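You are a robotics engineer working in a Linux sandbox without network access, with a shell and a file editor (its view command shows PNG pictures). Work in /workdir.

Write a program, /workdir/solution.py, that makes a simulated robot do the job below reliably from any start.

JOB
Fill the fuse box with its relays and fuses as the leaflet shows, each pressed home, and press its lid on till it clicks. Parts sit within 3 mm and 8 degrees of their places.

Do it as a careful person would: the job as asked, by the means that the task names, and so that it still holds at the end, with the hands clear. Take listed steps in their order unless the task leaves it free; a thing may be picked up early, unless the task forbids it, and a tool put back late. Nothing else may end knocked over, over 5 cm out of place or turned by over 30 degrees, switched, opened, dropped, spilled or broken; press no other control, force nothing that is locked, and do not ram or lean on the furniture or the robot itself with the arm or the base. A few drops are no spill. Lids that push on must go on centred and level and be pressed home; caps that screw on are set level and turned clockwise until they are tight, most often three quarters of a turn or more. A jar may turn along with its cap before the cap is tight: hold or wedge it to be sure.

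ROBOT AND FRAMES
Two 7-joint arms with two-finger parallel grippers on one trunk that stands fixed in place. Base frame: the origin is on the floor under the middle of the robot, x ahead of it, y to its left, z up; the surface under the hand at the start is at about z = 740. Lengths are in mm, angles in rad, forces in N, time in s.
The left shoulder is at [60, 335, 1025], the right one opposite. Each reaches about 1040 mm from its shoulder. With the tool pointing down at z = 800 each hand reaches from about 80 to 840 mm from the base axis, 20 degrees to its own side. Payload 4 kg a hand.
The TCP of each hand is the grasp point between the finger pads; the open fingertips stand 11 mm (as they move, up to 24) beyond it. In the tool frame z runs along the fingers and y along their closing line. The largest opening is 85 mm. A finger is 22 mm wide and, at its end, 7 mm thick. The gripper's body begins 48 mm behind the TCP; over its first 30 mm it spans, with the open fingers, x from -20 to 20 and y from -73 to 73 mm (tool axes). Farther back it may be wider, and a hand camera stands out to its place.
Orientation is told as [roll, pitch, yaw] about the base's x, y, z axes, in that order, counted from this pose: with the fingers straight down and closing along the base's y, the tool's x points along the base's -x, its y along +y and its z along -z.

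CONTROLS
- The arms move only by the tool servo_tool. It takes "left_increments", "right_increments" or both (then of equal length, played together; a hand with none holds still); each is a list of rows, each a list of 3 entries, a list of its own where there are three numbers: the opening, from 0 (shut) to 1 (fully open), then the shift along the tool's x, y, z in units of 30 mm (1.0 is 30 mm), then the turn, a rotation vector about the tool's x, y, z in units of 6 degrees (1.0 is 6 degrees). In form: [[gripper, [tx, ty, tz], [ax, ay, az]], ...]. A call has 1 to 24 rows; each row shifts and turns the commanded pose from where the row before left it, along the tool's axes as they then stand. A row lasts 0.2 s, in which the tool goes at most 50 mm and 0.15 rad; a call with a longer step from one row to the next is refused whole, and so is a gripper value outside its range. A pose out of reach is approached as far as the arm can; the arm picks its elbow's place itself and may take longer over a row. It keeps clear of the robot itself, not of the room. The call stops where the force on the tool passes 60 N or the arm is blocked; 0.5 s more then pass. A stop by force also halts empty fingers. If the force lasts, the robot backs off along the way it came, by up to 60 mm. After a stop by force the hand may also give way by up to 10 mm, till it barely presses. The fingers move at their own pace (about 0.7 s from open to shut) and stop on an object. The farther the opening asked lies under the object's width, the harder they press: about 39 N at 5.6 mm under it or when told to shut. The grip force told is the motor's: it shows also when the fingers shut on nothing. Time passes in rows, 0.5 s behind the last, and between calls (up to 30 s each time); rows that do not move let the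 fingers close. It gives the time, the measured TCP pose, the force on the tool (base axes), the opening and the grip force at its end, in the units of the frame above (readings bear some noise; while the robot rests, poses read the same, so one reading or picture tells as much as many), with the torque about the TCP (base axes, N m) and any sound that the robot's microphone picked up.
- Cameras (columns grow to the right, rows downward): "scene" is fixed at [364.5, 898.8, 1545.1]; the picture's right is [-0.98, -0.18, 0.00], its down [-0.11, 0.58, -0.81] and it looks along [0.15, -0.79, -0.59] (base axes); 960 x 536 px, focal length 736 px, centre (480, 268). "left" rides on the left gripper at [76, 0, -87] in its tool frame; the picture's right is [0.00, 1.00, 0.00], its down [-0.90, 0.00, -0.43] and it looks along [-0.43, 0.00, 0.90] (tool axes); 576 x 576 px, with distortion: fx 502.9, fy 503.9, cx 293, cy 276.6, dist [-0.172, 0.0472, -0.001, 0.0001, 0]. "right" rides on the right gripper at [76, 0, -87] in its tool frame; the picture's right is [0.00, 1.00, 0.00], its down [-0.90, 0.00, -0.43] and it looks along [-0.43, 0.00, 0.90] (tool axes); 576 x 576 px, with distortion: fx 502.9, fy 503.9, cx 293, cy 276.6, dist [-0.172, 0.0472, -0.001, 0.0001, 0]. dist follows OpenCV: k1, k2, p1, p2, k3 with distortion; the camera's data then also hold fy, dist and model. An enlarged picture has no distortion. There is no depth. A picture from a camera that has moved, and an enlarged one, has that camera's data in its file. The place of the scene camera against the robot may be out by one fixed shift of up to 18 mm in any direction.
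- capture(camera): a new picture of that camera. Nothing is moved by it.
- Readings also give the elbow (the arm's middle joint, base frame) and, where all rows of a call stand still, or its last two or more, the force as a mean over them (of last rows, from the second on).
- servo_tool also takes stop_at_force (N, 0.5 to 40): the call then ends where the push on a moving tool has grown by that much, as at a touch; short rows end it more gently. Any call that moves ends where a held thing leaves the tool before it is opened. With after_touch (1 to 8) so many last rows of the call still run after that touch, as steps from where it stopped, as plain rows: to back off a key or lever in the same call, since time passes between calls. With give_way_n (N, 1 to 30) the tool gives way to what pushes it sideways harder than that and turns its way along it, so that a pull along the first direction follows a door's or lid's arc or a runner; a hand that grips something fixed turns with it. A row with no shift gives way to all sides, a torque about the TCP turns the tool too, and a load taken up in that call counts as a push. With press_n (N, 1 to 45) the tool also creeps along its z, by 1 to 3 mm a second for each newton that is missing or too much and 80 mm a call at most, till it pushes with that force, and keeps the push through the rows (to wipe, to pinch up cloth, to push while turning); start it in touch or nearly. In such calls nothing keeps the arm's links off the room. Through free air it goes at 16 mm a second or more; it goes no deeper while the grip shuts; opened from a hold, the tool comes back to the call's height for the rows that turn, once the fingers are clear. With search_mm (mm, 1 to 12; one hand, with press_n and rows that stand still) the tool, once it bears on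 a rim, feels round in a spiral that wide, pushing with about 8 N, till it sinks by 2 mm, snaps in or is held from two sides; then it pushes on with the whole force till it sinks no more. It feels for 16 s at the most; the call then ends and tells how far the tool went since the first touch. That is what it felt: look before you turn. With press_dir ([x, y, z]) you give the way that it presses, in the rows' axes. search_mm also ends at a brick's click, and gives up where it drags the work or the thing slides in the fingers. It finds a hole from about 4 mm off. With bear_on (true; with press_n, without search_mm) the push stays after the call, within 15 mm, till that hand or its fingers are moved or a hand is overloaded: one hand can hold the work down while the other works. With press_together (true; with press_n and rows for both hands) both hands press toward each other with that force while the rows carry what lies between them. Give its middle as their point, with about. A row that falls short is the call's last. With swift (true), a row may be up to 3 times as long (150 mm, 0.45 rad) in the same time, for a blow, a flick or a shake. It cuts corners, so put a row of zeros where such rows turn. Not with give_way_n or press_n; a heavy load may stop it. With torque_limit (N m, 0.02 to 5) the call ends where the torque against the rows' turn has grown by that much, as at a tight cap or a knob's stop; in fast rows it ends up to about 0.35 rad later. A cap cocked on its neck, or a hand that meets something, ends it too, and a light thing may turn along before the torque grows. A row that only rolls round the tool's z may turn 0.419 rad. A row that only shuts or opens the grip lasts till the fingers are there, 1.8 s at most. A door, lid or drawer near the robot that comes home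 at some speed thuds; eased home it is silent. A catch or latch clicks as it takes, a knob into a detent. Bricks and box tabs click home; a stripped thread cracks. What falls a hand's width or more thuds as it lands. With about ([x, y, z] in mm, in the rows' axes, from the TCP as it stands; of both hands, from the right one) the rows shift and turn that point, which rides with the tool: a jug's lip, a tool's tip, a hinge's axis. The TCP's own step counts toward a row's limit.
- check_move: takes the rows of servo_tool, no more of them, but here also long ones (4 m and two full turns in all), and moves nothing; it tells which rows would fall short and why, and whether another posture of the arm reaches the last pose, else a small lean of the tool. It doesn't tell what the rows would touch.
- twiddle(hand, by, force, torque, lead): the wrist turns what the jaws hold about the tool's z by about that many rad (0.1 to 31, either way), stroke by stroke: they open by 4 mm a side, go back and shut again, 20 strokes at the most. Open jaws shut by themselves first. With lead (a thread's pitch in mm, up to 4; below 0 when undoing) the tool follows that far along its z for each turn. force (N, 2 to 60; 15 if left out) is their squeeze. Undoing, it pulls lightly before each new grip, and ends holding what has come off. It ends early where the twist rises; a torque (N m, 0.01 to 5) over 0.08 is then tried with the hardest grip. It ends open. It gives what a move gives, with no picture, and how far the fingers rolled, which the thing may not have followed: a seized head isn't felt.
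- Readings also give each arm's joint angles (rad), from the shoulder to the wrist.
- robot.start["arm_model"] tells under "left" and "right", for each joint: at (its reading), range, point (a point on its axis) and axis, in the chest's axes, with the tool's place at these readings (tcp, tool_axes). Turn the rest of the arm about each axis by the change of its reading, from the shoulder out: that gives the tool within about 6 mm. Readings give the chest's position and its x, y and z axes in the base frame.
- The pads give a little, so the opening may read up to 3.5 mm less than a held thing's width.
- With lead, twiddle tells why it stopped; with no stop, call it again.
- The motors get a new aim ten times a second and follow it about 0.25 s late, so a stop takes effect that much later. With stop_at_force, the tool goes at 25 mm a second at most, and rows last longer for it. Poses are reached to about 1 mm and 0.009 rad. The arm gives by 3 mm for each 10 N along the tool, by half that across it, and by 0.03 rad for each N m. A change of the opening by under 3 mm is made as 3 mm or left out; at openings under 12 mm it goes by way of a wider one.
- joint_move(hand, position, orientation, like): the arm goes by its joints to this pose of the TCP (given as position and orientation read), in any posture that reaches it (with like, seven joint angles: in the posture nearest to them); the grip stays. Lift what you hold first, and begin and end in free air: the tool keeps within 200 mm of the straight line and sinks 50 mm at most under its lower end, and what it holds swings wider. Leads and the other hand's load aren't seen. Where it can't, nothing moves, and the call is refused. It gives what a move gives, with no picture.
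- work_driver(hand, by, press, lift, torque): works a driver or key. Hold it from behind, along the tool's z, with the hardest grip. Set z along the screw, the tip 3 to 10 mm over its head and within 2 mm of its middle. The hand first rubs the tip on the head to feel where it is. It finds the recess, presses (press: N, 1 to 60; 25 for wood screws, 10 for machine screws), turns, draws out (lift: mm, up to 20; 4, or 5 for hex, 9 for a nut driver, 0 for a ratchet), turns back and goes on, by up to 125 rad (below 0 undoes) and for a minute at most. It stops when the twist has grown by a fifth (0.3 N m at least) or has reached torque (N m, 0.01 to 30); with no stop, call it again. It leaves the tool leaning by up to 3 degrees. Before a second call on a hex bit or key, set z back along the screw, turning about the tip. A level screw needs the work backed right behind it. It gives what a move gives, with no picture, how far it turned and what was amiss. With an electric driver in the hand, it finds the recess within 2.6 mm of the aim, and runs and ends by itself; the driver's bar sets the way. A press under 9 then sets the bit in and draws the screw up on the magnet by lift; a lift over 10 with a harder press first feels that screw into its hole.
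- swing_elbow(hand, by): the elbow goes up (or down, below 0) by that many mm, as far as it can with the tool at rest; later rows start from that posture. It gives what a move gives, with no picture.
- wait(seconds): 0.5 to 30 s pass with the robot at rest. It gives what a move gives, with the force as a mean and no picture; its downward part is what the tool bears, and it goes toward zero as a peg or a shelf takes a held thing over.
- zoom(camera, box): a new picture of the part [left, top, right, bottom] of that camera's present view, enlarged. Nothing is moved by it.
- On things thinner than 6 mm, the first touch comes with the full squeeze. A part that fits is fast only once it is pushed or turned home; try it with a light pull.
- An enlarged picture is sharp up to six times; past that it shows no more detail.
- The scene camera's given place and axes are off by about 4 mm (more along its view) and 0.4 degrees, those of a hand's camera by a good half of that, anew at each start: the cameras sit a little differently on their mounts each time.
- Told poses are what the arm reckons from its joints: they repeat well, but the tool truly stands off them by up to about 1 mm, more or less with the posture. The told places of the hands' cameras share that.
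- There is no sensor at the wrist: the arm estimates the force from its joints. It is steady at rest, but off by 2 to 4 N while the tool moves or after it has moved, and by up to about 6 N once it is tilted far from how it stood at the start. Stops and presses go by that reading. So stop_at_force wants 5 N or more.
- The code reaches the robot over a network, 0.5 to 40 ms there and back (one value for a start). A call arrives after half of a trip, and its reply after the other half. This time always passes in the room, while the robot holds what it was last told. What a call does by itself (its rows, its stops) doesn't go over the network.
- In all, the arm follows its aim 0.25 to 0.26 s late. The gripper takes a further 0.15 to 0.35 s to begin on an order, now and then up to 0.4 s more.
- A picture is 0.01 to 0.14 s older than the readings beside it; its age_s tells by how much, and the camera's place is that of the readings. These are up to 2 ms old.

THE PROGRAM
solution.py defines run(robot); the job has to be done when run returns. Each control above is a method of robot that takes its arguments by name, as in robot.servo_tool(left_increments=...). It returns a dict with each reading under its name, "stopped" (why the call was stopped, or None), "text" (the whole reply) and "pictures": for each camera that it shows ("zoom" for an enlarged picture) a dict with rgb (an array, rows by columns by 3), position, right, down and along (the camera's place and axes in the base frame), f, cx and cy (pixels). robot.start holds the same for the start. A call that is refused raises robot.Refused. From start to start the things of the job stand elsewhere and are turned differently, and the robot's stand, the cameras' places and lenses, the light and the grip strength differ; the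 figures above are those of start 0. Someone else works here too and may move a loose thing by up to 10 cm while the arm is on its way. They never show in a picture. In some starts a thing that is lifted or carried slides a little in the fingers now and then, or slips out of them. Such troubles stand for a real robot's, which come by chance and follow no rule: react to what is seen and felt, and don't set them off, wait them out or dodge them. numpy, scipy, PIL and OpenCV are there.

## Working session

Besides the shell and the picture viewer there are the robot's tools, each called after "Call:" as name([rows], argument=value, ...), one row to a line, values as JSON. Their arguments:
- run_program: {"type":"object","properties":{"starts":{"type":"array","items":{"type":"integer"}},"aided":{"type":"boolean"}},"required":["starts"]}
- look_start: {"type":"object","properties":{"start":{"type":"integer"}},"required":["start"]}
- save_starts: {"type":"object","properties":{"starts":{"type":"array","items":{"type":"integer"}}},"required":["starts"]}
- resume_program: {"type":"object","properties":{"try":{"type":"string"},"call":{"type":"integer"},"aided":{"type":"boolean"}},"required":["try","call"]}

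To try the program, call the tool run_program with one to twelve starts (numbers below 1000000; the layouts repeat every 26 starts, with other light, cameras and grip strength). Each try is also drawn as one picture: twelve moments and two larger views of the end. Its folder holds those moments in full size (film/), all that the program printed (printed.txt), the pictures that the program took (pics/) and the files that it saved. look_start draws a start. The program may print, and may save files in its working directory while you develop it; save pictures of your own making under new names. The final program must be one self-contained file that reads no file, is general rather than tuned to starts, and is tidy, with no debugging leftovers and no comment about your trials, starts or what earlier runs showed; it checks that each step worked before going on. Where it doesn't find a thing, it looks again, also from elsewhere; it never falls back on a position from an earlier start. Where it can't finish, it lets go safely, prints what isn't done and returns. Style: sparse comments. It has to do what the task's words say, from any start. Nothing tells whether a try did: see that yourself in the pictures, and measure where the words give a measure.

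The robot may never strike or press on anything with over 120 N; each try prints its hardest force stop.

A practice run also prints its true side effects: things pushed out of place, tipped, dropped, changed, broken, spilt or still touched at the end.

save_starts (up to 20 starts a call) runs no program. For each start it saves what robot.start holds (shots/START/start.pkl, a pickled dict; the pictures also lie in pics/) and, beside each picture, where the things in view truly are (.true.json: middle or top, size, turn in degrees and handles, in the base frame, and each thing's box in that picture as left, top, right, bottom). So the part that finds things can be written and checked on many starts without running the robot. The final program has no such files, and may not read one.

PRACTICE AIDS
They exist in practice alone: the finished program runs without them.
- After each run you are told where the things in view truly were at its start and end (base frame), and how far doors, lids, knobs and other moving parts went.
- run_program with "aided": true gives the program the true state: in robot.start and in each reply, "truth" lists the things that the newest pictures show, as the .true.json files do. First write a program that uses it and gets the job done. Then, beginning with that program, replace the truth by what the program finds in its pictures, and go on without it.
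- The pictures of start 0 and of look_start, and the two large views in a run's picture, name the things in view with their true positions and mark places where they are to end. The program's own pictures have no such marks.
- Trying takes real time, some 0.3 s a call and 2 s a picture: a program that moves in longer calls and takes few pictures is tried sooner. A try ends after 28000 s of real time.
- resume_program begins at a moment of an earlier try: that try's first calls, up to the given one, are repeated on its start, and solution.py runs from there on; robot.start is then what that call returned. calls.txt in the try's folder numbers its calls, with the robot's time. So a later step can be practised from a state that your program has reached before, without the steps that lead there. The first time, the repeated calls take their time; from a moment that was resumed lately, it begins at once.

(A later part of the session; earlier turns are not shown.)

```bash
cd /workdir; cat src/f_scene.py src/g_plan.py
```

```text
# ---------------------------------------------------------------- the scene

TABLE_X, TABLE_Y = (-370, 330), (-560, 540)
LID_EDGES = outline([LID.mark], LID.half[2], 2)
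TABLE = block((-900, 900), (-900, 900), (TABLE_LEVEL - 200, TABLE_LEVEL))
LEAFLET = block((0, 30), (-210, 210), (0, 297))


def slab(x, y, dx, dy, level):
    return block((x - dx / 2, x + dx / 2), (y - dy / 2, y + dy / 2), (level - 0.5, level))


class Relief:
    """The height of the kit on a grid in its frame, with all that stands up widened by a margin."""
    STEP, LOW, HIGH = 0.5, np.array([-120, -370]), np.array([130, 370])

    def __init__(self, kit, shapes, margin):
        self.kit = kit
        height = np.full(((self.HIGH - self.LOW) / self.STEP).astype(int), TABLE_LEVEL, np.float32)
        for shape in shapes:
            corners = shape.corners()
            (i0, j0), (i1, j1) = ((corners[[0, -1], :2] - self.LOW) / self.STEP + 0.5).astype(int)
            height[i0:i1, j0:j1] = corners[-1, 2]
        disc = cv2.getStructuringElement(cv2.MORPH_ELLIPSE, (2 * round(abs(margin) / self.STEP) + 1,) * 2)
        self.height = (cv2.dilate if margin > 0 else cv2.erode)(height, disc)

    def clearance(self, points):
        local = (points - self.kit.p) @ self.kit.R
        i, j = np.moveaxis(((local[..., :2] - self.LOW) / self.STEP).astype(int), -1, 0)
        return local[..., 2] - self.height.ravel()[np.ravel_multi_index((i, j), self.height.shape, mode="clip")]


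class Scene:
    def __init__(self, kit):
        self.kit, self.box = kit, kit
        self.leaflet, self.lid = None, Part(LID, "black")
        self.parts = [Part(kind, colour, (x, y)) for step in STEPS for kind, colour, x, y in step]
        self.rng = np.random.default_rng(0)
        ground = ([BOARD, *FITTINGS, *FUSE_BOX[::-1], HOLDER] + [slab(*pocket, BOARD_LEVEL) for pocket in POCKETS]
                  + [slab(*pocket, HOLDER_LEVEL - 9.5) for pocket in SMALL_POCKETS])
        self.floor, self.core, self.reach = Relief(kit, [BOARD], -1.5), Relief(kit, ground, -1.5), Relief(kit, ground, 4)

    def seats(self, part):
        """Where the part belongs; a fuse goes in either way round."""
        return [self.box @ Pose([*part.place, part.kind.half[2] - part.kind.sunk], spin(Z, degrees))
                for degrees in ((0,) if part.kind.mark else (0, 180))]

    def scenery(self, without=None):
        fixed = [(block(TABLE_X, TABLE_Y, (TABLE_LEVEL - 1, TABLE_LEVEL)), "table"), (BOARD, "board"),
                 (BOARD_LABEL, "plain"), (HOLDER, "shade"),
                 (slab(*HOLDER.pose.p[:2], *2 * HOLDER.half[:2], HOLDER_LEVEL + 0.05), "holder")]
        fixed += [(slab(*pocket, HOLDER_LEVEL + 0.1), "shade") for pocket in POCKETS + SMALL_POCKETS]
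        fixed += [(shape, "plain") for shape in FITTINGS]
        shapes = [(shape.at(self.kit), paint) for shape, paint in fixed] + [(shape.at(self.box), "black") for shape in FUSE_BOX]
        if self.leaflet:
            shapes.append((LEAFLET.at(self.leaflet), "any"))
        if self.lid.pose and without is not self.lid:
            shapes += [(shape, "black") for shape in self.lid.blocks()]
            shapes.append((slab(*LID.mark, LID.half[2] + 0.1).at(self.lid.pose), "yellow"))
        return shapes

    def read(self, views, without=None, hand=()):
        return [Reading(view, self.scenery(without) + [(shape, "shade") for shape in hand]) for view in views]

    def others(self, part):
        shapes = [b.grown(2 if other is self.lid else 0.4)
                  for other in self.parts + [self.lid] if other.pose and other is not part for b in other.blocks()]
        return shapes + [LEAFLET.at(self.leaflet).grown(5)] if self.leaflet else shapes

    def room(self, tools, shapes, margin=0.0, without=None):
        """How far a hand stays from everything at these poses, with the things widened by a margin."""
        fixed = [b.grown([margin, margin, 0]) for b in [TABLE, BOARD, HOLDER] + FUSE_BOX + FITTINGS]
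        room = gap(fixed, shapes, self.kit.inverse() @ tools)
        if self.leaflet:
            room = np.minimum(room, gap([LEAFLET.grown(10 + margin)], shapes, self.leaflet.inverse() @ tools))
        for part in self.parts + [self.lid]:
            if part.pose and part is not without:
                near = np.linalg.norm(tools.p - part.pose.p, axis=1) < 170 + part.kind.radius
                if near.any():
                    blocks = [b.grown([margin, margin, 0] if part.seated else margin) for b in part.kind.blocks]
                    room[near] = np.minimum(room[near], gap(blocks, shapes, part.pose.inverse() @ tools[near]))
        return room

    def explore(self, views):
        self.balance(self.read(views[::3]))
        self.find_leaflet(self.read(views))
        self.find_lid(self.read(views))
        self.locate(self.read(views), self.parts)

    def balance(self, readings):
        """Sets each camera's colour cast by the table."""
        for arm in {reading.view.arm for reading in readings}:
            table = np.vstack([reading.table for reading in readings if reading.view.arm is arm]) + 0.01
            arm.cast = arm.cast * (np.median(table / table[:, 1:2], 0) / PAINTS["table"][0]).astype(np.float32)

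    def find_leaflet(self, readings):
        x, y = np.arange(100, 340, 2), np.arange(-440, 440, 2)
        points = self.kit(np.stack(np.meshgrid(x, y, TABLE_LEVEL + 1, indexing="ij"), -1)[:, :, 0])
        paper = self.votes(readings, points, lambda r: r.favour("holder"))
        foot = np.zeros((21, 231), np.float32)
        foot[:10], foot[10:, :10], foot[10:, -10:], foot[10:15, 10:-10] = -1, -1, -1, 2
        found = []
        for degrees in range(-20, 21):
            warp = cv2.getRotationMatrix2D((len(y) / 2, len(x) / 2), -degrees, 1)
            turned = cv2.warpAffine(paper.clip(0), warp, paper.shape[::-1])
            _, likeness, _, (j, i) = cv2.minMaxLoc(cv2.matchTemplate(turned, foot, cv2.TM_CCORR))
            j, i = cv2.invertAffineTransform(warp) @ [j + 115, i + 9.5, 1]
            found.append((likeness, self.kit @ Pose([x[0] + 2 * i, y[0] + 2 * j, TABLE_LEVEL], spin(Z, degrees) @ spin(Y, 30))))
        likeness, self.leaflet = max(found, key=lambda f: f[0])
        return likeness

    @staticmethod
    def votes(readings, points, image, sights=None):
        total, count = np.float32(-0.2), np.float32(1)
        for reading, pixels in zip(readings, sights or Scene.sights(readings, points)):
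            total, count = total + np.append(image(reading), 0).astype(np.float32)[pixels], count + (pixels >= 0)
        return total / count

    @staticmethod
    def sights(readings, points):
        """For each picture, the number of the pixel that shows each point, or -1."""
        def pixels_of(reading, points):
            view = reading.view
            pixels = np.ravel_multi_index(np.round(view.project(points).T[::-1]).astype(int), view.open.shape, mode="clip").T
            seen = view.open.ravel()[pixels] * reading.depth.ravel()[pixels] > np.linalg.norm(points - view.camera.p, axis=-1) - 4
            return np.where(seen, pixels, -1).astype(np.int32)
        return [np.array([pixels_of(reading, row) for row in points]) for reading in readings]

    def likely_places(self, readings, points, sights, part):
        """The spots where most pictures show a patch of the part's size and colour."""
        others = self.others(part)

        def patches(reading):
            blur = 0.2 * part.kind.radius * reading.view.scale(points.mean((0, 1, 2)))
            favour = np.minimum(reading.favour(part.colour), 1 - reading.view.cover(others))
            return cv2.GaussianBlur(favour, (0, 0), np.clip(blur, 1, 25))

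        votes = self.votes(readings, points, patches, sights)
        flat = votes.max(-1)
        peaks = np.argwhere((flat == ndimage.maximum_filter(flat, 2 * int(part.kind.radius / 5) + 1)) & (flat > -0.25))
        return [points[ij][votes[ij].argmax()] for ij in sorted(map(tuple, peaks), key=lambda ij: -flat[ij])]

    def locate(self, readings, missing, x=(-290, 240), y=(-440, 480)):
        """Seeks the missing parts in a stretch of the kit's frame, the bigger ones first."""
        levels = [-41.5, -37, -33, -28, -23, -17.5, -12, -6, 3, 12]
        points = self.kit(np.stack(np.meshgrid(np.arange(*x, 3), np.arange(*y, 3), levels, indexing="ij"), -1))
        sights = self.sights(readings, points)
        for kind, (extra, least) in itertools.product((CUBE, SLIM, LARGE, SMALL), ((1, 0.42), (7, 0.2))):
            wanted, fits = [part for part in missing if part.kind is kind and not part.pose], []
            for colour, part in {part.colour: part for part in wanted}.items():
                count = sum(other.colour == colour for other in wanted)
                for place in self.likely_places(readings, points, sights, part)[:count + extra]:
                    fits.append((*self.fit(readings, part, place), colour))
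            for pose, match, colour in sorted(fits, key=lambda fit: -fit[1]):
                part = next((part for part in wanted if part.colour == colour and not part.pose), None)
                if part and match > least and all(shape.distance(pose.p) > 1 for shape in self.others(part)):
                    part.pose, part.match = pose, match
            DEBUG(kind.name, [(c, None if p is None else p.p.round().tolist(), round(float(m), 2)) for p, m, c in fits]) if fits else 0

    def find(self, views, part, *stretch):
        if part is self.lid:
            self.find_lid(self.read(views))
        elif len(views) > 1:
            self.locate(self.read(views), [other for other in self.parts if not other.pose], *stretch)

    def find_lid(self, readings):
        """Finds the lid as a large dark patch, then fits its body and its label."""
        x, y = np.arange(-290, 280, 4), np.arange(-560, 520, 4)
        points = self.kit(np.stack(np.meshgrid(x, y, BOARD_LEVEL + 2 * LID.half[2], indexing="ij"), -1)[:, :, 0])
        others = self.others(self.lid) + [b.at(self.kit).grown(3) for b in FUSE_BOX]
        dark = self.votes(readings, points, lambda r: np.minimum(r.favour("black"), 1 - r.view.cover(others)))
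        place = points[np.unravel_index(cv2.blur(dark, (30, 30)).argmax(), dark.shape)] - Z * LID.half[2]
        evidence = Evidence(readings, self.lid, place, 1.0, others)
        if evidence.count < 2:
            return False
        R = spin(Z, self.rng.uniform(0, 360, 3000))
        score = partial(evidence.score, trim=True, penalty=lambda p, R: 0.01 * (np.abs(p[:, 2] - place[2]) + angle(R[..., 2], Z)))
        p, R = evolve(score, place + self.rng.normal(0, [20, 20, 0], (len(R), 3)), R,
                      [(keep, 5 * s, 0.04 * s) for keep, s in ((30, 1), (20, 1), (10, 0.7), (6, 0.5), (3, 0.3), (1, 0.2))], self.rng)
        self.lid.match = evidence.match(Pose(p[0], R[0]))
        self.lid.pose = Pose(p[0], R[0]) if self.lid.match > 0.35 else None
        return self.lid.pose is not None

    def unrest(self, kind, p, R):
        """A cost for poses that sink into the ground, float over it or stand askew."""
        hull = np.vstack([np.array(list(itertools.product((-1, 0, 1), repeat=3))) * kind.half, kind.blocks[-1].corners()])
        points = p[:, None] + hull @ R.transpose(0, 2, 1)
        gaps, floor = self.core.clearance(points), self.floor.clearance(points[:, 27:]).min(1)
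        askew = np.degrees(np.arccos(np.abs(R[:, 2]).max(1).clip(0, 1)))
        return (0.04 * np.clip(-gaps[:, :27].min(1) - 1, 0, 4) + 0.003 * np.clip(-gaps[:, 27:].min(1) - 1, 0, 4)
                + 0.03 * np.clip(-floor - 1, 0, 4) + 0.02 * np.clip(self.reach.clearance(points).min(1) - 1.5, 0, 4)
                + 0.004 * np.clip(gaps.min(1) - 1, 0, 4) + 0.025 * askew / (askew + 8))

    def fit(self, readings, part, place):
        """The part's pose near a place, however it lies, and how well the pictures bear it out."""
        kind, rng = part.kind, self.rng
        evidence = Evidence(readings, part, place, 24 / kind.radius ** 0.9, self.others(part))
        if evidence.count < min(3, len(readings)):
            return None, 0
        penalty = partial(self.unrest, kind)
        flat = spin(Z, rng.uniform(0, 360, 500)) @ Rotation.create_group("O").as_matrix()[rng.integers(24, size=500)]
        R = np.vstack([flat, Rotation.random(700, rng).as_matrix()])
        p = place + rng.normal(0, 0.1 * kind.radius, (len(R), 3))
        size = kind.radius / 12
        p, R = evolve(partial(evidence.score, trim=False, penalty=penalty), p, R,
                      [(keep, size * s, 0.13 * s) for keep, s in ((40, 1.5), (30, 1.3), (20, 1), (14, 0.8), (8, 0.6), (5, 0.5), (3, 0.4))], rng)
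        R = np.vstack([r @ kind.likenesses for r in R[:2]])
        p = np.repeat(p[:2], len(kind.likenesses), 0)
        p, R = evolve(partial(evidence.score, trim=True, penalty=penalty), p, R,
                      [(keep, size * s, 0.1 * s) for keep, s in ((16, 0.6), (12, 0.5), (6, 0.4), (4, 0.3), (2, 0.2), (1, 0.15))], rng)
        pose = Pose(p[0], R[0])
        return pose, evidence.match(pose) - 2 * penalty(p[:1], R[:1])[0]

    def refine(self, readings, part, guess, penalty, loose=1.0, turns=None, drops=(0,)):
        """Sharpens a pose by close pictures. Gives the pose, the match and the lead over other ways round."""
        kind = part.kind
        turns = kind.likenesses if turns is None else turns

        def alike(R, other):
            return (angle(R[..., 2], other[:, 2]) < 40) & ((angle(R[..., 0], other[:, 0]) < 40) | (not kind.mark))

        def cost(p, R):
            return penalty(p, R) + min(part.lead, 0.06) * ~alike(R, guess.R)

        p, R = np.repeat(guess.p - np.outer(drops, Z), len(turns), 0), np.tile(guess.R @ turns, (len(drops), 1, 1))
        size = np.sqrt(kind.radius / 12)
        for sharpness, schedule in ((24, [(32, 1.2 * loose), (24, 0.8 * loose), (16, 0.6), (12, 0.5)]),
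                                    (52, [(12, 0.4), (8, 0.3), (8, 0.2), (8, 0.12), (8, 0.08)])):
            evidence = Evidence(readings, part, p[0], sharpness / kind.radius ** 0.8, self.others(part))
            if not evidence.count:
                return guess, 0, 0
            score = partial(evidence.score, trim=True, penalty=cost, bar=0.4)
            p, R = evolve(score, p, R, [(keep, size * s, 0.1 * s / size) for keep, s in schedule], self.rng)
        marks, pose = score(p, R), Pose(p[0], R[0])
        return pose, evidence.match(pose), marks[0] - np.max(marks[~alike(R, pose.R)], initial=marks[0] - 0.1)


# ---------------------------------------------------------------- holds and plans

HOVER = 45.0
NEVER = 1e3
DEPTHS = np.array([1.3, 2.1, 2.8, 3.6, 4.4, 5.5, 7, 8.2, 10, 12.5, 16, 20])


@dataclass(eq=False)
class Hold:
    """The tool's pose in a part's frame, the width between the pads and how big a patch they bite on."""
    tool: Pose
    width: float
    bite: np.ndarray

    def __getitem__(self, which):
        return Hold(self.tool[which], self.width, self.bite[which])

    def opening(self, spare):
        return max(self.width + 2 * spare, 12.5)

    def hand(self, spare):
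        """The room that the hand takes up while it closes from so far off."""
        pairs = zip(fingers(self.width), fingers(self.opening(spare)))
        return [block(*np.c_[c.min(0), c.max(0)]) for c in (np.vstack([a.corners(), b.corners()]) for a, b in pairs)] + HAND_BODY


def hold_of(kind, tools):
    """Holds from tool poses that all close along the same axis of the part."""
    shape = LID_HANDLE if kind is LID else kind.blocks[0]
    axis = np.abs(tools.R[0, :, 1]).argmax()
    flat = np.delete(np.arange(3), axis)
    face = np.zeros((25 * 25, 3))
    face[:, flat] = np.mgrid[-1:1:25j, -1:1:25j].reshape(2, -1).T * shape.half[flat]
    width, within_face = 2 * shape.half[axis], (shape.half - np.abs(face))[:, flat].min(1)

    def bite(tools):
        x, _, z = np.moveaxis((shape.pose(face) - tools.p[:, None]) @ tools.R, -1, 0)
        x, z = np.abs(x) - 6.5, z - tip_reach(width) + 4.5
        within_pad = 4.5 - np.hypot(x.clip(0), z.clip(0)) - np.maximum(x, z).clip(None, 0)
        return 2 * np.minimum(within_pad, within_face).max(1).clip(0.1)
    return Hold(tools, width, in_batches(bite, tools))


def settled(kind, tool):
    """The hold once the pads lie flat on the part."""
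    axis = np.eye(3)[np.abs(tool.R[:2, 1]).argmax()]
    tool = tool.turned(swing(tool.R[:, 1], axis * np.sign(axis @ tool.R[:, 1])), np.zeros(3))
    return hold_of(kind, (tool + -axis * (axis @ tool.p))[None])[0]


def holds_at(kind, axis, grips):
    """Holds from pairs of approach and place of the fingertips, each with the camera on either side."""
    shape = LID_HANDLE if kind is LID else kind.blocks[0]
    way, tip = np.array(grips * 2).transpose(1, 0, 2)
    R = frame(way, np.cross(np.eye(3)[axis], way) * np.repeat([[1], [-1]], len(grips), 0))
    return hold_of(kind, Pose(shape.pose(tip) - way * tip_reach(2 * shape.half[axis]), R))


@cache
def picking_holds(kind):
    half, result = LID_HANDLE.half if kind is LID else kind.half, []
    for axis in (0,) if kind is LID else (0, 1):
        grips = []
        for way in spin(np.eye(3)[axis], np.arange(0, 360, 15)) @ -Z:
            side = np.cross(np.eye(3)[axis], way)
            deep, wide = np.abs(way) @ half, np.abs(side) @ half
            depths = DEPTHS[DEPTHS < 2 * deep + 1]
            shifts = [0] + [s * (11 + wide - cover) for s in (-1, 1) for cover in (4, 5.5, 7, 9, 11, 14, 18) if cover < 11 + wide]
            grips += [(way, way * (depth - deep) + side * shift) for depth in depths for shift in shifts[:1 if kind is LID else None]]
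        holds = holds_at(kind, axis, grips)
        result.append(holds[holds.bite > 1])
    return result


@cache
def taking_holds(kind):
    """The few holds that a hand takes a part over with: by the head, or clear of the head from the side."""
    half, result = kind.half, []
    deep = min(0.8 * half[2], 10)
    for axis in (0, 1):
        side = np.eye(3)[1 - axis]
        grips = [(way, Z * (half[2] - depth)) for way in spin(np.eye(3)[axis], [0, -14, 14, -26, 26]) @ -Z
                 for depth in (deep, 0.78 * deep, 0.58 * deep)]
        grips += [(way, way * reach + Z * (half[2] - deep - 13)) for way in (side, -side)
                  for reach in (-min(2, 0.4 * half @ side), half @ side)]
        result.append(holds_at(kind, axis, grips))
    return result


def rough_holds(arm, part):
    """Grips on corners or pins, good enough to lift a part out of a tight spot."""
    sideways, found = unit(np.cross(part.pose.p - arm.shoulder, Z)), {}
    for lean, yaw in itertools.product((0, 12, 24, 36), range(0, 360, 10)):
        R = part.pose.R.T @ spin(sideways, lean) @ spin(Z, yaw) @ DOWN
        if effort(arm, part.pose @ Pose([0, 0, 0], R).back(35)) >= NEVER:
            continue
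        x, y, z = (part.kind.skin @ R).T
        shift, tip = (g.reshape(-1, 1) for g in np.meshgrid(np.arange(-12, 13, 2), z.min() + DEPTHS[DEPTHS < np.ptp(z) + 1]))
        inside = np.minimum(11 - np.abs(x - shift), tip - z)
        sides = np.array([-y, y])[:, None]
        ends, touching = (np.where(inside > margin, sides, -99).max(-1) for margin in (-2, 1))
        contact = (inside > 1) & (sides > touching[..., None] - 0.7)
        starts, stops = (np.array([np.where(contact, sense * u, -99).max(-1) for u in (x, z)]) for sense in (-1, 1))
        skew = np.linalg.norm(np.clip(-starts - stops[:, ::-1], 0, None).max(1), axis=0) / touching.sum(0).clip(1)
        bite = np.minimum(1.5 * np.where(contact, inside, 0).max(-1).min(0), 6)
        bite /= np.sqrt(1 + (skew / 0.25) ** 2 + ((ends - touching).sum(0) / 3) ** 2)
        for k in np.flatnonzero((bite > 1) & (touching.min(0) > 0)):
            width = 2 * np.ceil(ends[:, k].sum() / 2)
            place = [shift[k, 0], (ends[1, k] - ends[0, k]) / 2, tip[k, 0] - tip_reach(width)]
            found.setdefault(width, []).append((R @ place, R, bite[k]))
    return [Hold(Pose(p, R), width, np.array(bite)) for width, (p, R, bite) in ((w, zip(*rows)) for w, rows in found.items())]


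def crowding(room):
    return np.where(room < 0.7, NEVER, 0.35 * np.clip(3 - room, 0, None))


def effort(arm, tools):
    strain = arm.strain(tools.p, tools.R)
    return np.where(strain > 0.9, NEVER, 2 * strain ** 2)


def passing_cost(giving, taking):
    """Per pair of holds: the cost of both hands meeting on the part."""
    first, second = np.mgrid[:len(giving.bite), :len(taking.bite)].reshape(2, -1)
    relative = giving.tool[first].inverse() @ taking.tool[second]
    apart = np.degrees(np.arccos(relative.R[:, 2, 2].clip(-1, 1)))
    room = np.full(len(apart), -1.0)
    some = np.flatnonzero((apart > 55) & (apart < 140))
    room[some] = gap(giving.hand(3.5), taking.hand(3.5), relative[some])
    return (1 + crowding(room) + ((apart - 90) / 70) ** 2 + 6 / taking.bite[second] ** 2).reshape(len(giving.bite), -1)


@cache
def passing_table(kind):
    return np.block([[passing_cost(a, b) for b in taking_holds(kind)] for a in taking_holds(kind)])


@dataclass
class Pick:
    cost: float
    arm: Arm = None
    hold: Hold = None
    spare: float = 0.0
    rough: bool = False

    def __lt__(self, other):
        return self.cost < other.cost


class Planner:
    """Weighs the ways of getting a part from where it lies to its seat; a hand-over costs about 1."""
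    GRADES = ((5.5, 4, 0), (3.5, 2, 0.5), (2, 0.7, 2))
    DETOUR = 6.0

    def __init__(self, scene, arms, part):
        self.scene, self.arms, self.part = scene, arms, part
        self.takers = [] if part.kind is LID else taking_holds(part.kind)
        self.onward = {arm: np.concatenate([self.seating_cost(arm, holds) for holds in self.takers] + [[]]) for arm in arms}
        for _ in range(3 if self.takers else 0):
            for arm, other in (arms, arms[::-1]):
                self.onward[arm] = np.minimum(self.onward[arm], (passing_table(part.kind) + self.onward[other]).min(1))

    def other(self, arm):
        return self.arms[arm is self.arms[0]]

    def seating_cost(self, arm, holds):
        return np.min([self.cost_at(seat, arm, holds) for seat in self.scene.seats(self.part)], 0)

    def best_seat(self, arm, hold):
        return np.argmin([self.cost_at(seat, arm, hold[None])[0] for seat in self.scene.seats(self.part)])

    def cost_at(self, seat, arm, holds):
        kind, tools = self.part.kind, seat @ holds.tool
        tilt = angle(tools.R[..., 2], -Z)
        off_centre = np.abs((holds.tool.inverse() @ Pose(Z * kind.half[2])).p[:, 0])
        cost = (np.maximum(effort(arm, tools), effort(arm, tools + Z * HOVER)) + (tilt / 30) ** 2 + (off_centre / 7) ** 2
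                + 12 / holds.bite ** 2 + 1.5 * (kind in (LARGE, SMALL) and holds.width > 10) + NEVER * (tilt > 32))
        some = cost < NEVER
        if some.any():
            cost[some] += crowding(self.scene.room(tools[some], holds.hand(3), 0, self.part))
        return cost

    def passing_options(self, arm, holds):
        costs = np.hstack([passing_cost(holds, takers) for takers in self.takers] + [np.zeros((len(holds.bite), 0))])
        return costs + self.onward[self.other(arm)]

    def next_hold(self, arm, hold, extra=lambda tool: 0):
        """The cost of handing the part over, and the other hand's hold for it."""
        costs = self.passing_options(arm, hold[None])[0]
        takers = [holds[k] for holds in self.takers for k in range(len(holds.bite))]
        if not takers:
            return NEVER, None
        k = np.argmin(costs + [extra(take.tool) for take in takers])
        return costs[k], takers[k]

    def picking_cost(self, arm, holds, extra, limit):
        """The holds that cost less than the limit to pick the part up with, cheapest first, and their spare openings."""
        tools = self.part.pose @ holds.tool
        tilt = angle(tools.R[..., 2], -Z)
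        cost = (np.maximum(effort(arm, tools), effort(arm, tools + 30 * way_out(tools))) + 0.8 * (tilt / 45) ** 2
                + 9 / holds.bite ** 2 + NEVER * (tilt > 50) + extra(arm, tools))
        some = cost < limit
        holds, tools, grades = holds[some], tools[some], []
        for spare, margin, price in self.GRADES:
            room = np.min([self.scene.room(tools + rise * way_out(tools), holds.hand(spare), margin, self.part) for rise in (0, 12)], 0)
            grades.append(np.where(room < -0.8, NEVER, price + 0.3 * np.clip(1.2 - room, 0, None) ** 2))
        cost = cost[some] + np.min(grades, 0)
        order = np.argsort(cost)[:np.sum(cost < limit)]
        return holds[order], cost[order], np.array(self.GRADES)[np.argmin(grades, 0)[order], 0]

    def pick(self, extra=lambda arm, tools: 0, detour=DETOUR):
        best = Pick(NEVER)
        for arm, holds in itertools.product(self.arms, picking_holds(self.part.kind)):
            holds, cost, spare = self.picking_cost(arm, holds, extra, best.cost)
            for first in range(0, len(cost), 100):
                if cost[first] < best.cost:
                    rows = np.s_[first:first + 100]
                    total = cost[rows] + np.minimum(self.seating_cost(arm, holds[rows]),
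                                                    self.passing_options(arm, holds[rows]).min(1, initial=detour))
                    k = first + total.argmin()
                    best = min(best, Pick(total.min(), arm, holds[k], spare[k]))
        for arm in self.arms if best.cost > detour + 2 and self.takers else ():
            for holds in rough_holds(arm, self.part):
                holds, cost, spare = self.picking_cost(arm, holds, extra, best.cost - detour - 1)
                if len(cost):
                    best = Pick(cost[0] + detour + 1, arm, holds[0], spare[0], True)
        return best


def way_out(tools):
    """Upward, as nearly as the pads allow."""
    closing = tools.R[..., 1]
    return unit(Z - closing * closing[..., 2:])
```

```bash
cd /workdir; cat src/c_view.py src/d_box.py; cat dev/dbg.py dev/main.py; cat dev/c1.py dev/j1.py dev/brief.sh dev/ed.py
```

```text
# ---------------------------------------------------------------- pictures

def sample(image, pixels):
    flat = np.asarray(pixels, np.float32).reshape(-1, 2)
    padded = np.resize(flat, (len(flat) // 1024 + 1, 1024, 2))
    values = cv2.remap(image, padded, None, cv2.INTER_LINEAR, borderMode=cv2.BORDER_REPLICATE)
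    return values.reshape(-1, *image.shape[2:])[:len(flat)].reshape(*np.shape(pixels)[:-1], *image.shape[2:])


class View:
    def __init__(self, picture, arm):
        self.arm, self.rgb = arm, picture["rgb"]
        self.f, self.centre = picture["f"], np.array([picture["cx"], picture["cy"]]) - 0.5
        self.size = self.rgb.shape[0]
        self.tool = arm.pose
        self.fingers = [b.at(self.tool) for b in fingers(arm.width)]
        self.place()

    def place(self):
        self.camera = self.tool @ CAMERA @ Pose(self.arm.mount_error[:3], turn(self.arm.mount_error[3:]))

    @cached_property
    def open(self):
        """The part of the picture that the hand's own fingers leave free."""
        mask = np.zeros((self.size, self.size), np.uint8)
        mask[3:-3, 3:-3] = 1
        return mask * (1 - self.cover([b.grown(1) for b in self.fingers]))

    def cover(self, blocks):
        mask = np.zeros((self.size, self.size), np.uint8)
        for b in blocks:
            pixels = np.clip(self.project(b.corners()), -3e4, 3e4)
            cv2.fillConvexPoly(mask, cv2.convexHull(np.round(pixels * 8).astype(np.int32)), 1, shift=3)
        return mask

    def project(self, points):
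        v = (points - self.camera.p) @ self.camera.R
        return self.centre + self.f * v[..., :2] / np.maximum(v[..., 2:], 1e-3)

    def rays(self, pixels):
        xy = (np.asarray(pixels, float) - self.centre) / self.f
        return unit(np.concatenate([xy, np.ones_like(xy[..., :1])], -1) @ self.camera.R.T)

    def window(self, shape):
        """The rectangle of the picture that a block may cover, and the rays through it."""
        corners = shape.corners()
        pixels = self.project(corners)
        if ((corners - self.camera.p) @ self.camera.R[:, 2]).min() < 1:
            pixels = np.array([[0, 0], [self.size, self.size]])
        (left, top), (right, bottom) = (np.clip(ends, 0, self.size).astype(int) for ends in (pixels.min(0), pixels.max(0) + 2))
        return np.s_[top:bottom, left:right], self.rays(np.mgrid[left:right, top:bottom].T)

    def on_level(self, pixels, height):
        rays = self.rays(pixels)
        return self.camera.p + rays * (height - self.camera.p[2]) / np.minimum(rays[..., 2:], -1e-3)

    def scale(self, point):
        """Pixels to the millimetre at a point."""
        return self.f / np.maximum((point - self.camera.p) @ self.camera.R[:, 2], 1)

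    def shows(self, points, screens=()):
        return (sample(self.open, self.project(points)) > 0) & ~hidden(self.camera.p, points, screens)

    def edges(self, points, along, reach, bright=None):
        """Seeks edges within reach (mm) of points: gives each one's pixel, way across and contrast."""
        pixels = self.project(points)
        way = unit(self.project(points + 0.1 * along) - pixels)
        across = way[:, ::-1] * [-1, 1]
        span = max(2.0, reach * self.scale(points.mean(0)))
        steps = np.linspace(-span - 1, span + 1, 2 * int(min(span * 1.5, 24)) + 5)
        line = pixels[:, None] + across[:, None] * steps[:, None]
        tones = np.sqrt(cv2.GaussianBlur(self.rgb.astype(np.float32), (0, 0), 0.8) + 10)
        profile = np.mean([sample(tones, line + k * way[:, None]) for k in (-1.5, 0, 1.5)], 0)
        slope = profile[:, 2:] - profile[:, :-2]
        if bright is None:
            slope = np.linalg.norm(slope, axis=-1)
        else:
            sense = np.sign(np.sum((self.project(points + 0.1 * bright) - pixels) * across, -1))
            slope = np.maximum(slope.max(-1) * (sense[:, None] > 0), -slope.min(-1) * (sense[:, None] < 0)).clip(0)
        steps, rows = steps[1:-1], np.arange(len(points))
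        peaks = slope[:, 1:-1] * (slope[:, 1:-1] >= np.maximum(slope[:, :-2], slope[:, 2:]))
        best = 1 + np.argmax(np.sqrt(peaks) * np.exp(-0.5 * (steps[1:-1] / span) ** 2), 1)
        a, b, c = (slope[rows, best + k] for k in (-1, 0, 1))
        offset = steps[best] + (steps[1] - steps[0]) * np.clip(0.5 * (a - c) / np.minimum(a - 2 * b + c, -1e-6), -1, 1)
        return pixels + across * offset[:, None], way, peaks[rows, best - 1]

    def planes(self, pixels, way):
        return unit(np.cross(self.rays(pixels), self.rays(pixels + way)))


def view_pose(target, azimuth, incline, distance, roll=0.0):
    """The tool pose whose camera faces the target, which shows above the fingers."""
    ray = spin(Z, azimuth) @ spin(Y, -incline) @ -Z
    R = frame(ray, spin(Z, azimuth) @ Y) @ spin(Z, roll) @ spin(X, -7)
    return Pose(target - distance * ray, R) @ CAMERA.inverse()


def solve(jacobian, misses, weights, prior_misses, prior_spread):
    """One weighted least-squares step with a Gaussian prior."""
    stiffness = np.diag(1 / np.square(prior_spread)) if np.ndim(prior_spread) == 1 else np.linalg.inv(prior_spread)
    weighted = jacobian.T * weights
    return -np.linalg.solve(weighted @ jacobian + stiffness, weighted @ misses + stiffness @ prior_misses)


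def gap_between(pose, other):
    return np.r_[pose.p - other.p, turn_of(pose.R @ other.R.T)]


# ---------------------------------------------------------------- the kit

# Kit frame: the middle of the fuse box's top, x to the rear. Rectangles are given by middle and size.
BOX_TOP, HOLDER_LEVEL, BOARD_LEVEL, TABLE_LEVEL = 784.0, -19.0, -36.0, -44.0
MARKS = ([(-60.5, y, 3.5, 14) for y in range(-75, 76, 25)] + [(-13, y, 1.8, 12) for y in (-76, 76)]
         + [(27.5, y, 1.8, 22) for y in (-66, -22, 22, 66)])
POCKETS = ([(64.3, y, 24, 20) for y in (168, 218, 268, 318)] + [(6.25, y, 10, 30) for y in (248, 286, 324)]
           + [(6.25, y, 20, 10.5) for y in (166, 206)])
SMALL_POCKETS = [(-51.7, y, 20, 6) for y in range(160, 329, 28)]
BOARD = block((-104, 115), (-352.5, 352.5), (TABLE_LEVEL, BOARD_LEVEL))
BOARD_LABEL = block((-101.5, -89.5), (241, 346), (BOARD_LEVEL - 1, BOARD_LEVEL + 0.1))
HOLDER = block((-74, 88.5), (145, 345), (BOARD_LEVEL, HOLDER_LEVEL))
FUSE_BOX = [block((-65, 65), (-95, 95), (-10, 0)), block((-69, 69), (-99, 99), (BOARD_LEVEL, -10))]
FITTINGS = ([block((53 * i, 76 * i), (84 * j, 107 * j), (BOARD_LEVEL, -28)) for i in (-1, 1) for j in (-1, 1)]
            + [block((69, 82), (-38, -24), (-27, -13))])


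def outline(rectangles, level=0.0, pitch=1.5, bright=1):
    """Points on the edges of flat rectangles, with the way along each edge and the way to its bright side."""
    rows = []
    for x, y, dx, dy in rectangles:
        for inward, along, depth, length in ((X, Y, dx, dy), (Y, X, dy, dx)):
            count = int((length - 1.5) / pitch) + 1
            for side, s in itertools.product((-1, 1), (np.arange(count) - (count - 1) / 2) * pitch):
                rows.append([[x, y, level] + along * s - side * inward * depth / 2, along, side * bright * inward])
    return np.array(rows).transpose(1, 0, 2)


MARK_EDGES = outline(MARKS)
HOLDER_EDGES = np.hstack([outline(POCKETS, HOLDER_LEVEL, 4, -1),
                          outline([(*HOLDER.pose.p[:2], *2 * HOLDER.half[:2])], HOLDER_LEVEL, 6)])


def flatten(view, pose, x, y):
    """The picture laid out on the xy plane of a pose, and where it is in sight."""
    points = pose(np.stack(np.meshgrid(x, y, 0, indexing="ij"), -1)[:, :, 0])
    pixels = view.project(points)
    return sample(view.rgb, pixels).astype(np.float32), sample(view.open, pixels) > 0


def mark_pattern(x, y):
    pattern = np.zeros((len(x), len(y)), np.float32)
    for mx, my, dx, dy in MARKS:
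        pattern += np.outer(np.clip(dx / 2 + 0.5 - np.abs(x - mx), 0, 1), np.clip(dy / 2 + 0.5 - np.abs(y - my), 0, 1))
    return cv2.GaussianBlur(pattern, (0, 0), 1)


def match_box(view, guess, reach, turns=(0,), depths=(0,)):
    """Slides the pattern of marks over the picture: gives the likeness and the pose."""
    pattern = mark_pattern(np.arange(-64, 65), np.arange(-92, 93))
    found = []
    for degrees, depth in itertools.product(turns, depths):
        pose = Pose(guess.p + depth * unit(guess.p - view.camera.p), guess.R @ spin(Z, degrees))
        image, seen = flatten(view, pose, np.arange(-64 - reach, 65 + reach), np.arange(-92 - reach, 93 + reach))
        light = image.max(-1)
        light = np.where(seen, light, np.percentile(light, 25)).astype(np.float32)
        light = cv2.morphologyEx(light, cv2.MORPH_OPEN, np.ones((1, 9)))
        _, likeness, _, (j, i) = cv2.minMaxLoc(cv2.matchTemplate(light, pattern, cv2.TM_CCOEFF_NORMED))
        found.append((likeness, pose @ Pose([i - reach, j - reach, 0])))
    return max(found, key=lambda f: f[0])


def sight(view, pose, edges, reach, screens=()):
    """The points of these edges that show clearly, and the planes (camera frame) in which they are seen."""
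    points, along, bright = edges[:, view.shows(pose(edges[0]), screens)]
    if len(points) < 12:
        return np.zeros((0, 3)), np.zeros((0, 3))
    pixels, way, contrast = view.edges(pose(points), along @ pose.R.T, reach, bright @ pose.R.T)
    clear = contrast > 0.4 * np.median(contrast) + 0.2
    return points[clear], view.planes(pixels[clear], way[clear]) @ view.camera.R


def fit_edges(views, edges, guess, spread, reaches, screens=()):
    """The pose near the guess that puts the edges where the pictures show them, and the share that agrees."""
    pose = guess
    for reach in reaches:
        sightings = [sight(view, pose, edges, reach, screens) for view in views]
        points = np.vstack([s[0] for s in sightings])
        planes = np.vstack([s[1] @ view.camera.R.T for s, view in zip(sightings, views)])
        eyes = np.repeat([view.camera.p for view in views], [len(s[0]) for s in sightings], 0)
        for _ in range(3):
            world = pose(points)
            misses = np.sum(planes * (world - eyes), -1)
            weights = 4 / (1 + (misses / (0.3 * reach)) ** 2)
            pose = pose.nudged(solve(np.c_[planes, np.cross(world - pose.p, planes)], misses, weights,
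                                     gap_between(pose, guess), spread))
    return pose, np.sum(np.abs(misses) < 0.5 * reach) / edges.shape[1]


def calibrate(views, kit):
    """Finds the kit and how each camera sits on its mount from pictures of the marks and the holder."""
    edges = np.hstack([MARK_EDGES, HOLDER_EDGES])
    seen = {}
    for view in views:
        if view.shows(kit(MARK_EDGES[0])).mean() > 0.5 and angle(view.camera.p - kit.p, Z) < 52:
            guess = match_box(view, kit, 14, (-0.7, 0, 0.7), range(-8, 9, 2))[1]
            pose, share = fit_edges([view], MARK_EDGES, guess, np.r_[3, 3, 3, [0.02] * 3], (1.6, 1.2, 0.8))
            if share > 0.4:
                seen[view] = sight(view, pose, MARK_EDGES, 0.6)
    arms = sorted({view.arm for view in views}, key=lambda arm: arm.name)
    if any(sum(view.arm is arm for view in seen) < 2 for arm in arms):
        raise Trouble("the marks on the fuse box are not clear enough")
    level = Pose(kit.p, frame(Z, kit.R[:, 0]))
    spread = np.r_[50, 50, 0.25, 2e-4, 2e-4, 1, [1.4, 1.4, 3.5, 0.003, 0.003, 0.003] * len(arms)]
    for reach in (9, 9, 3, 2, 1.5, 1, 1):
        rows, misses, weights = [], [], []
        for view in views:
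            points, planes = seen.get(view, (np.zeros((0, 3)),) * 2)
            if reach < 9:
                more = sight(view, kit, edges if reach < 2 else HOLDER_EDGES, reach, [b.at(kit) for b in FUSE_BOX])
                points, planes = more if reach < 2 else (np.vstack([points, more[0]]), np.vstack([planes, more[1]]))
            world, planes, first = kit(points), planes @ view.camera.R.T, 6 + 6 * arms.index(view.arm)
            row = np.zeros((len(points), len(spread)))
            row[:, :6] = np.c_[planes, np.cross(world - kit.p, planes)]
            row[:, first:first + 6] = -np.c_[planes @ view.camera.R, np.cross(world - view.camera.p, planes) @ view.camera.R]
            rows.append(row)
            misses.append(np.sum(planes * (world - view.camera.p), -1))
            weights.append(60 / (100 + len(points)) / (1 + (misses[-1] / (0.6 * reach)) ** 2))
        mounts = [arm.mount_error for arm in arms]
        step = solve(np.vstack(rows), np.concatenate(misses), np.concatenate(weights),
                     np.concatenate([gap_between(kit, level)] + mounts), spread)
        kit = kit.nudged(step[:6])
        for k, arm in enumerate(arms):
            arm.mount_error = arm.mount_error + step[6 + 6 * k:12 + 6 * k]
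        for view in views:
            view.place()
    DEBUG("calibration", kit.p, turn_of(kit.R) * 1e3, [(a.name[0], a.mount_error * [1, 1, 1, 1e3, 1e3, 1e3]) for a in arms], np.array([np.median(abs(m)) for m in misses if len(m)]))
    return kit


import pickle, time, sys
np.set_printoptions(precision=2, suppress=True, linewidth=220, legacy='1.25')
OUT = None
def DEBUG(*a):
    print(*a, file=OUT or sys.stdout, flush=True)
SNAPS, CROPS, JOB = [], [], None
EDGES = [(i, j) for i in range(8) for j in range(i) if bin(i ^ j).count('1') == 1]
def dbg_crop(v, c, r, size, blocks, cols):
    px = v.project(c); k = size / (2 * r * v.scale(c)); off = (px + .5) * k - size / 2
    src = cv2.GaussianBlur(v.rgb, (0, 0), 0.4 / k) if k < .7 else v.rgb
    im = cv2.warpAffine(src, np.array([[k, 0, k * .5 - .5 - off[0]], [0, k, k * .5 - .5 - off[1]]]), (size, size))
    im = ((im / 255) ** 0.8 * 255).astype(np.uint8)
    for b, col in zip(blocks, cols):
        q = (v.project(b.corners()) + .5) * k - .5 - off
        for i, j in EDGES: cv2.line(im, tuple((q[i] * 16).astype(int)), tuple((q[j] * 16).astype(int)), col, 1, cv2.LINE_AA, 4)
    return im
def SHOW(tag, readings, part, guess, pose, match, lead):
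    R = min((pose.R @ t for t in part.kind.likenesses), key=lambda R: degrees_between(R, guess.R))
    ref = JOB.holder.pose.R if JOB and JOB.holder else np.eye(3)
    DEBUG(f"   #{len(SNAPS)} {tag} shift", (pose.p - guess.p) @ ref, "turn", np.degrees(turn_of(R @ guess.R.T)) @ ref, "flip", int(degrees_between(R, pose.R)), f"match {match:.2f} lead {lead:.3f}")
    pk = lambda P: P and (P.p, P.R)
    sc = JOB.scene
    SNAPS.append(dict(tag=tag, part=(sc.parts + [sc.lid]).index(part), guess=pk(guess), pose=pk(pose), lead=part.lead, kit=pk(sc.kit), box=pk(sc.box), leaflet=pk(sc.leaflet),
        poses=[pk(p.pose) for p in sc.parts + [sc.lid]], holder=JOB.holder and (JOB.holder.name, pk(JOB.holder.pose), JOB.holder.width),
        arms={a.name: (a.mount_error, a.cast) for a in JOB.arms}, views=[r.view.meta for r in readings]))
    for r in readings:
        blocks = part.blocks(pose)[:1] + ([slab(*part.kind.mark, part.kind.half[2]).at(pose)] if part.kind.mark else [part.blocks(pose)[1]])
        im = dbg_crop(r.view, pose.p, part.kind.radius * 1.15 + part.kind.pin_length * .6, 200, blocks, [(255, 0, 255), (0, 255, 255)])
        cv2.putText(im, f"{len(SNAPS)-1} {tag} {match:.2f}", (2, 12), 0, .45, (255, 255, 0), 1); CROPS.append(im)
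def dbg_save():
    pickle.dump(SNAPS, open('snaps.pkl', 'wb'))
    for n in range(0, len(CROPS), 48):
        ims = CROPS[n:n + 48]; ims = ims + [ims[0] * 0] * (-len(ims) % 8)
        cv2.imwrite(f'crops{n // 48}.jpg', np.vstack([np.hstack(ims[i:i + 8]) for i in range(0, len(ims), 8)])[..., ::-1], [1, 92])


import resource, fcntl, ctypes, functools
cv2.setNumThreads(1)
_look, _init, _run, _call, ZOOMS, CALLS = Arm.look, Job.__init__, run, Rig.call, [0], []
CAP = 2700
class Over(BaseException): pass
def heavy(f):
    @functools.wraps(f)
    def g(*a, **k):
        try: locks = [open(f'/tmp/heavy{i}.lock', 'w') for i in range(2)]
        except OSError: return f(*a, **k)
        for l in locks:
            try: fcntl.flock(l, fcntl.LOCK_EX | fcntl.LOCK_NB); break
            except OSError: pass
        else: fcntl.flock(locks[int(time.time() * 1e6) % 2], fcntl.LOCK_EX)
        try: return f(*a, **k)
        finally:
            try: ctypes.CDLL(None).malloc_trim(0)
            except Exception: pass
            for l in locks: l.close()
    return g
Scene.explore, Scene.find = heavy(Scene.explore), heavy(Scene.find)
def look(self, *a):
    v = _look(self, *a); v.meta = dict(n=ZOOMS[0], arm=self.name, f=v.f, centre=v.centre, tool=(v.tool.p, v.tool.R), width=self.width); ZOOMS[0] += 1
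    return v
Arm.look = look
def call(self, control, **k):
    st = _call(self, control, **k)
    CALLS.append(pickle.dumps(dict(n=len(CALLS) + 1 + ZOOMS[0], control=control, k=k, st={a: b for a, b in st.items() if a not in ('pictures', 'text', 'truth')}, aim={a.name: (a.aim.p, a.aim.R) for a in (self.left, self.right)})))
    if st.get('heard') and str(st['heard']) != 'snap': DEBUG('    heard', st['heard'], st['time'])
    if st['time'] > CAP: raise Over
    return st
Rig.call = call
def init(self, robot):
    global JOB; _init(self, robot); JOB = self
Job.__init__ = init
def run(robot):
    global OUT; OUT = open('debug.txt', 'w')
    import traceback
    try: _run(robot)
    except Over: print('OVER TIME', [str(p) for p in JOB.scene.parts + [JOB.scene.lid] if not p.seated])
    except Exception: DEBUG(traceback.format_exc()); print('CRASH')
    DEBUG('END', JOB.rig.state['time'], 'cpu', time.process_time(), 'rss', resource.getrusage(resource.RUSAGE_SELF).ru_maxrss // 1000)
    dbg_save(); pickle.dump([pickle.loads(c) for c in CALLS], open('calls.pkl', 'wb'))
import pickle,sys,numpy as np
C=pickle.load(open(f'/workdir/runs/{sys.argv[1]}/calls.pkl','rb'))
for c in C:
    st=c['st']
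    if float(sys.argv[2])<=st['time']<=float(sys.argv[3]):
        n='left' if 'left_increments' in c['k'] or c['k'].get('hand')=='left' else 'right'
        rows=c['k'].get(n+'_increments',[])
        print(c['n'],st['time'],n[0],len(rows),{k:v for k,v in c['k'].items() if 'incr' not in k and k!='press_dir'},st[n+'_position'],'F',st[n+'_ft_force'],'w',st[n+'_width'],st[n+'_grip_force'],(st['stopped'] or '')[:90],{k:v for k,v in st.items() if not k.startswith(('left_','right_','chest','time','stopped'))} or '')
exec(open('/workdir/dev/lib.py').read())
def pose(st,n): return Pose(st[n+'_position'],Rotation.from_euler('xyz',st[n+'_orientation']).as_matrix()@DOWN)
def table(run,n):
    C=pickle.load(open(f'runs/{run}/calls.pkl','rb')); a=FakeArm(n); rows=[]
    for c in C:
        if not (n+'_increments' in c['k'] or c['k'].get('hand')==n): continue
        st=c['st']; P=pose(st,n); sp,b,ro=a.posture(P.p,P.R); q=st[n+'_joint angles']
        line=P.p-HAND*P.R[:,2]-a.shoulder; al=unit(line); e=np.array(st[n+'_elbow'])-a.shoulder; e-=al*(e@al)
        up=unit(Z-al*al[2]); out=np.cross(al,up)*-a.side
        sw=np.degrees(np.arctan2(e@out,e@up))
        m=unit(np.cross(np.cross(al,[0,.6*a.side,1]),al)); sm=np.degrees(np.arctan2(m@out,m@up))
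        rows.append([st['time'],*P.p,angle(P.R[:,2],-Z),sw,sm,sp,b,np.degrees(q[5]),np.degrees(ro),np.degrees(a.side*q[6]),*np.degrees(q[:5]),c['control']=='joint_move',len(c['k'].get(n+'_increments',[]))])
    return np.array(rows,float)
if __name__=='__main__':
    r=table(sys.argv[1],sys.argv[2]); print('t x y z tilt | swivel model | span | bend q6 | roll q7 | q1..q5 jm rows')
    last=None
    for x in r:
        if float(sys.argv[3])<x[0]<float(sys.argv[4]) and (last is None or abs(x[1:12]-last[1:12]).max()>25): print(' '.join(f'{v:5.0f}' for v in x)); last=x
grep -v -E "^box |^calib|^(cube|slim|large|small) (relay|fuse) \[\(|   now |change posture|  costs " runs/$1/debug.txt | sed -E 's/ +/ /g; s/\[ /[/g; s/ \]/]/g; s/99999+[0-9]//; s/(grasp) off \[[^]]*\] (\[[^]]*\]) \[[^]]*\] F \[[^]]*\] \[[^]]*\]/\1 \2/; s/shift //; s/d?\): it sank and bears again, or is held fro?m?/sank/' | cut -c1-150
import re
def sub(f,a,b,n=1):
    p='/workdir/src/'+f; s=open(p).read()
    assert s.count(a)>=1,(f,a[:60])
    assert n==0 or s.count(a)==n,(f,a[:60],s.count(a))
    open(p,'w').write(s.replace(a,b))
def between(f,a,b,new):
    p='/workdir/src/'+f; s=open(p).read()
    assert s.count(a)==1,(f,a,s.count(a))
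    i=s.index(a); j=s.index(b,i+len(a)) if b else len(s)
    open(p,'w').write(s[:i]+new+s[j:])
```

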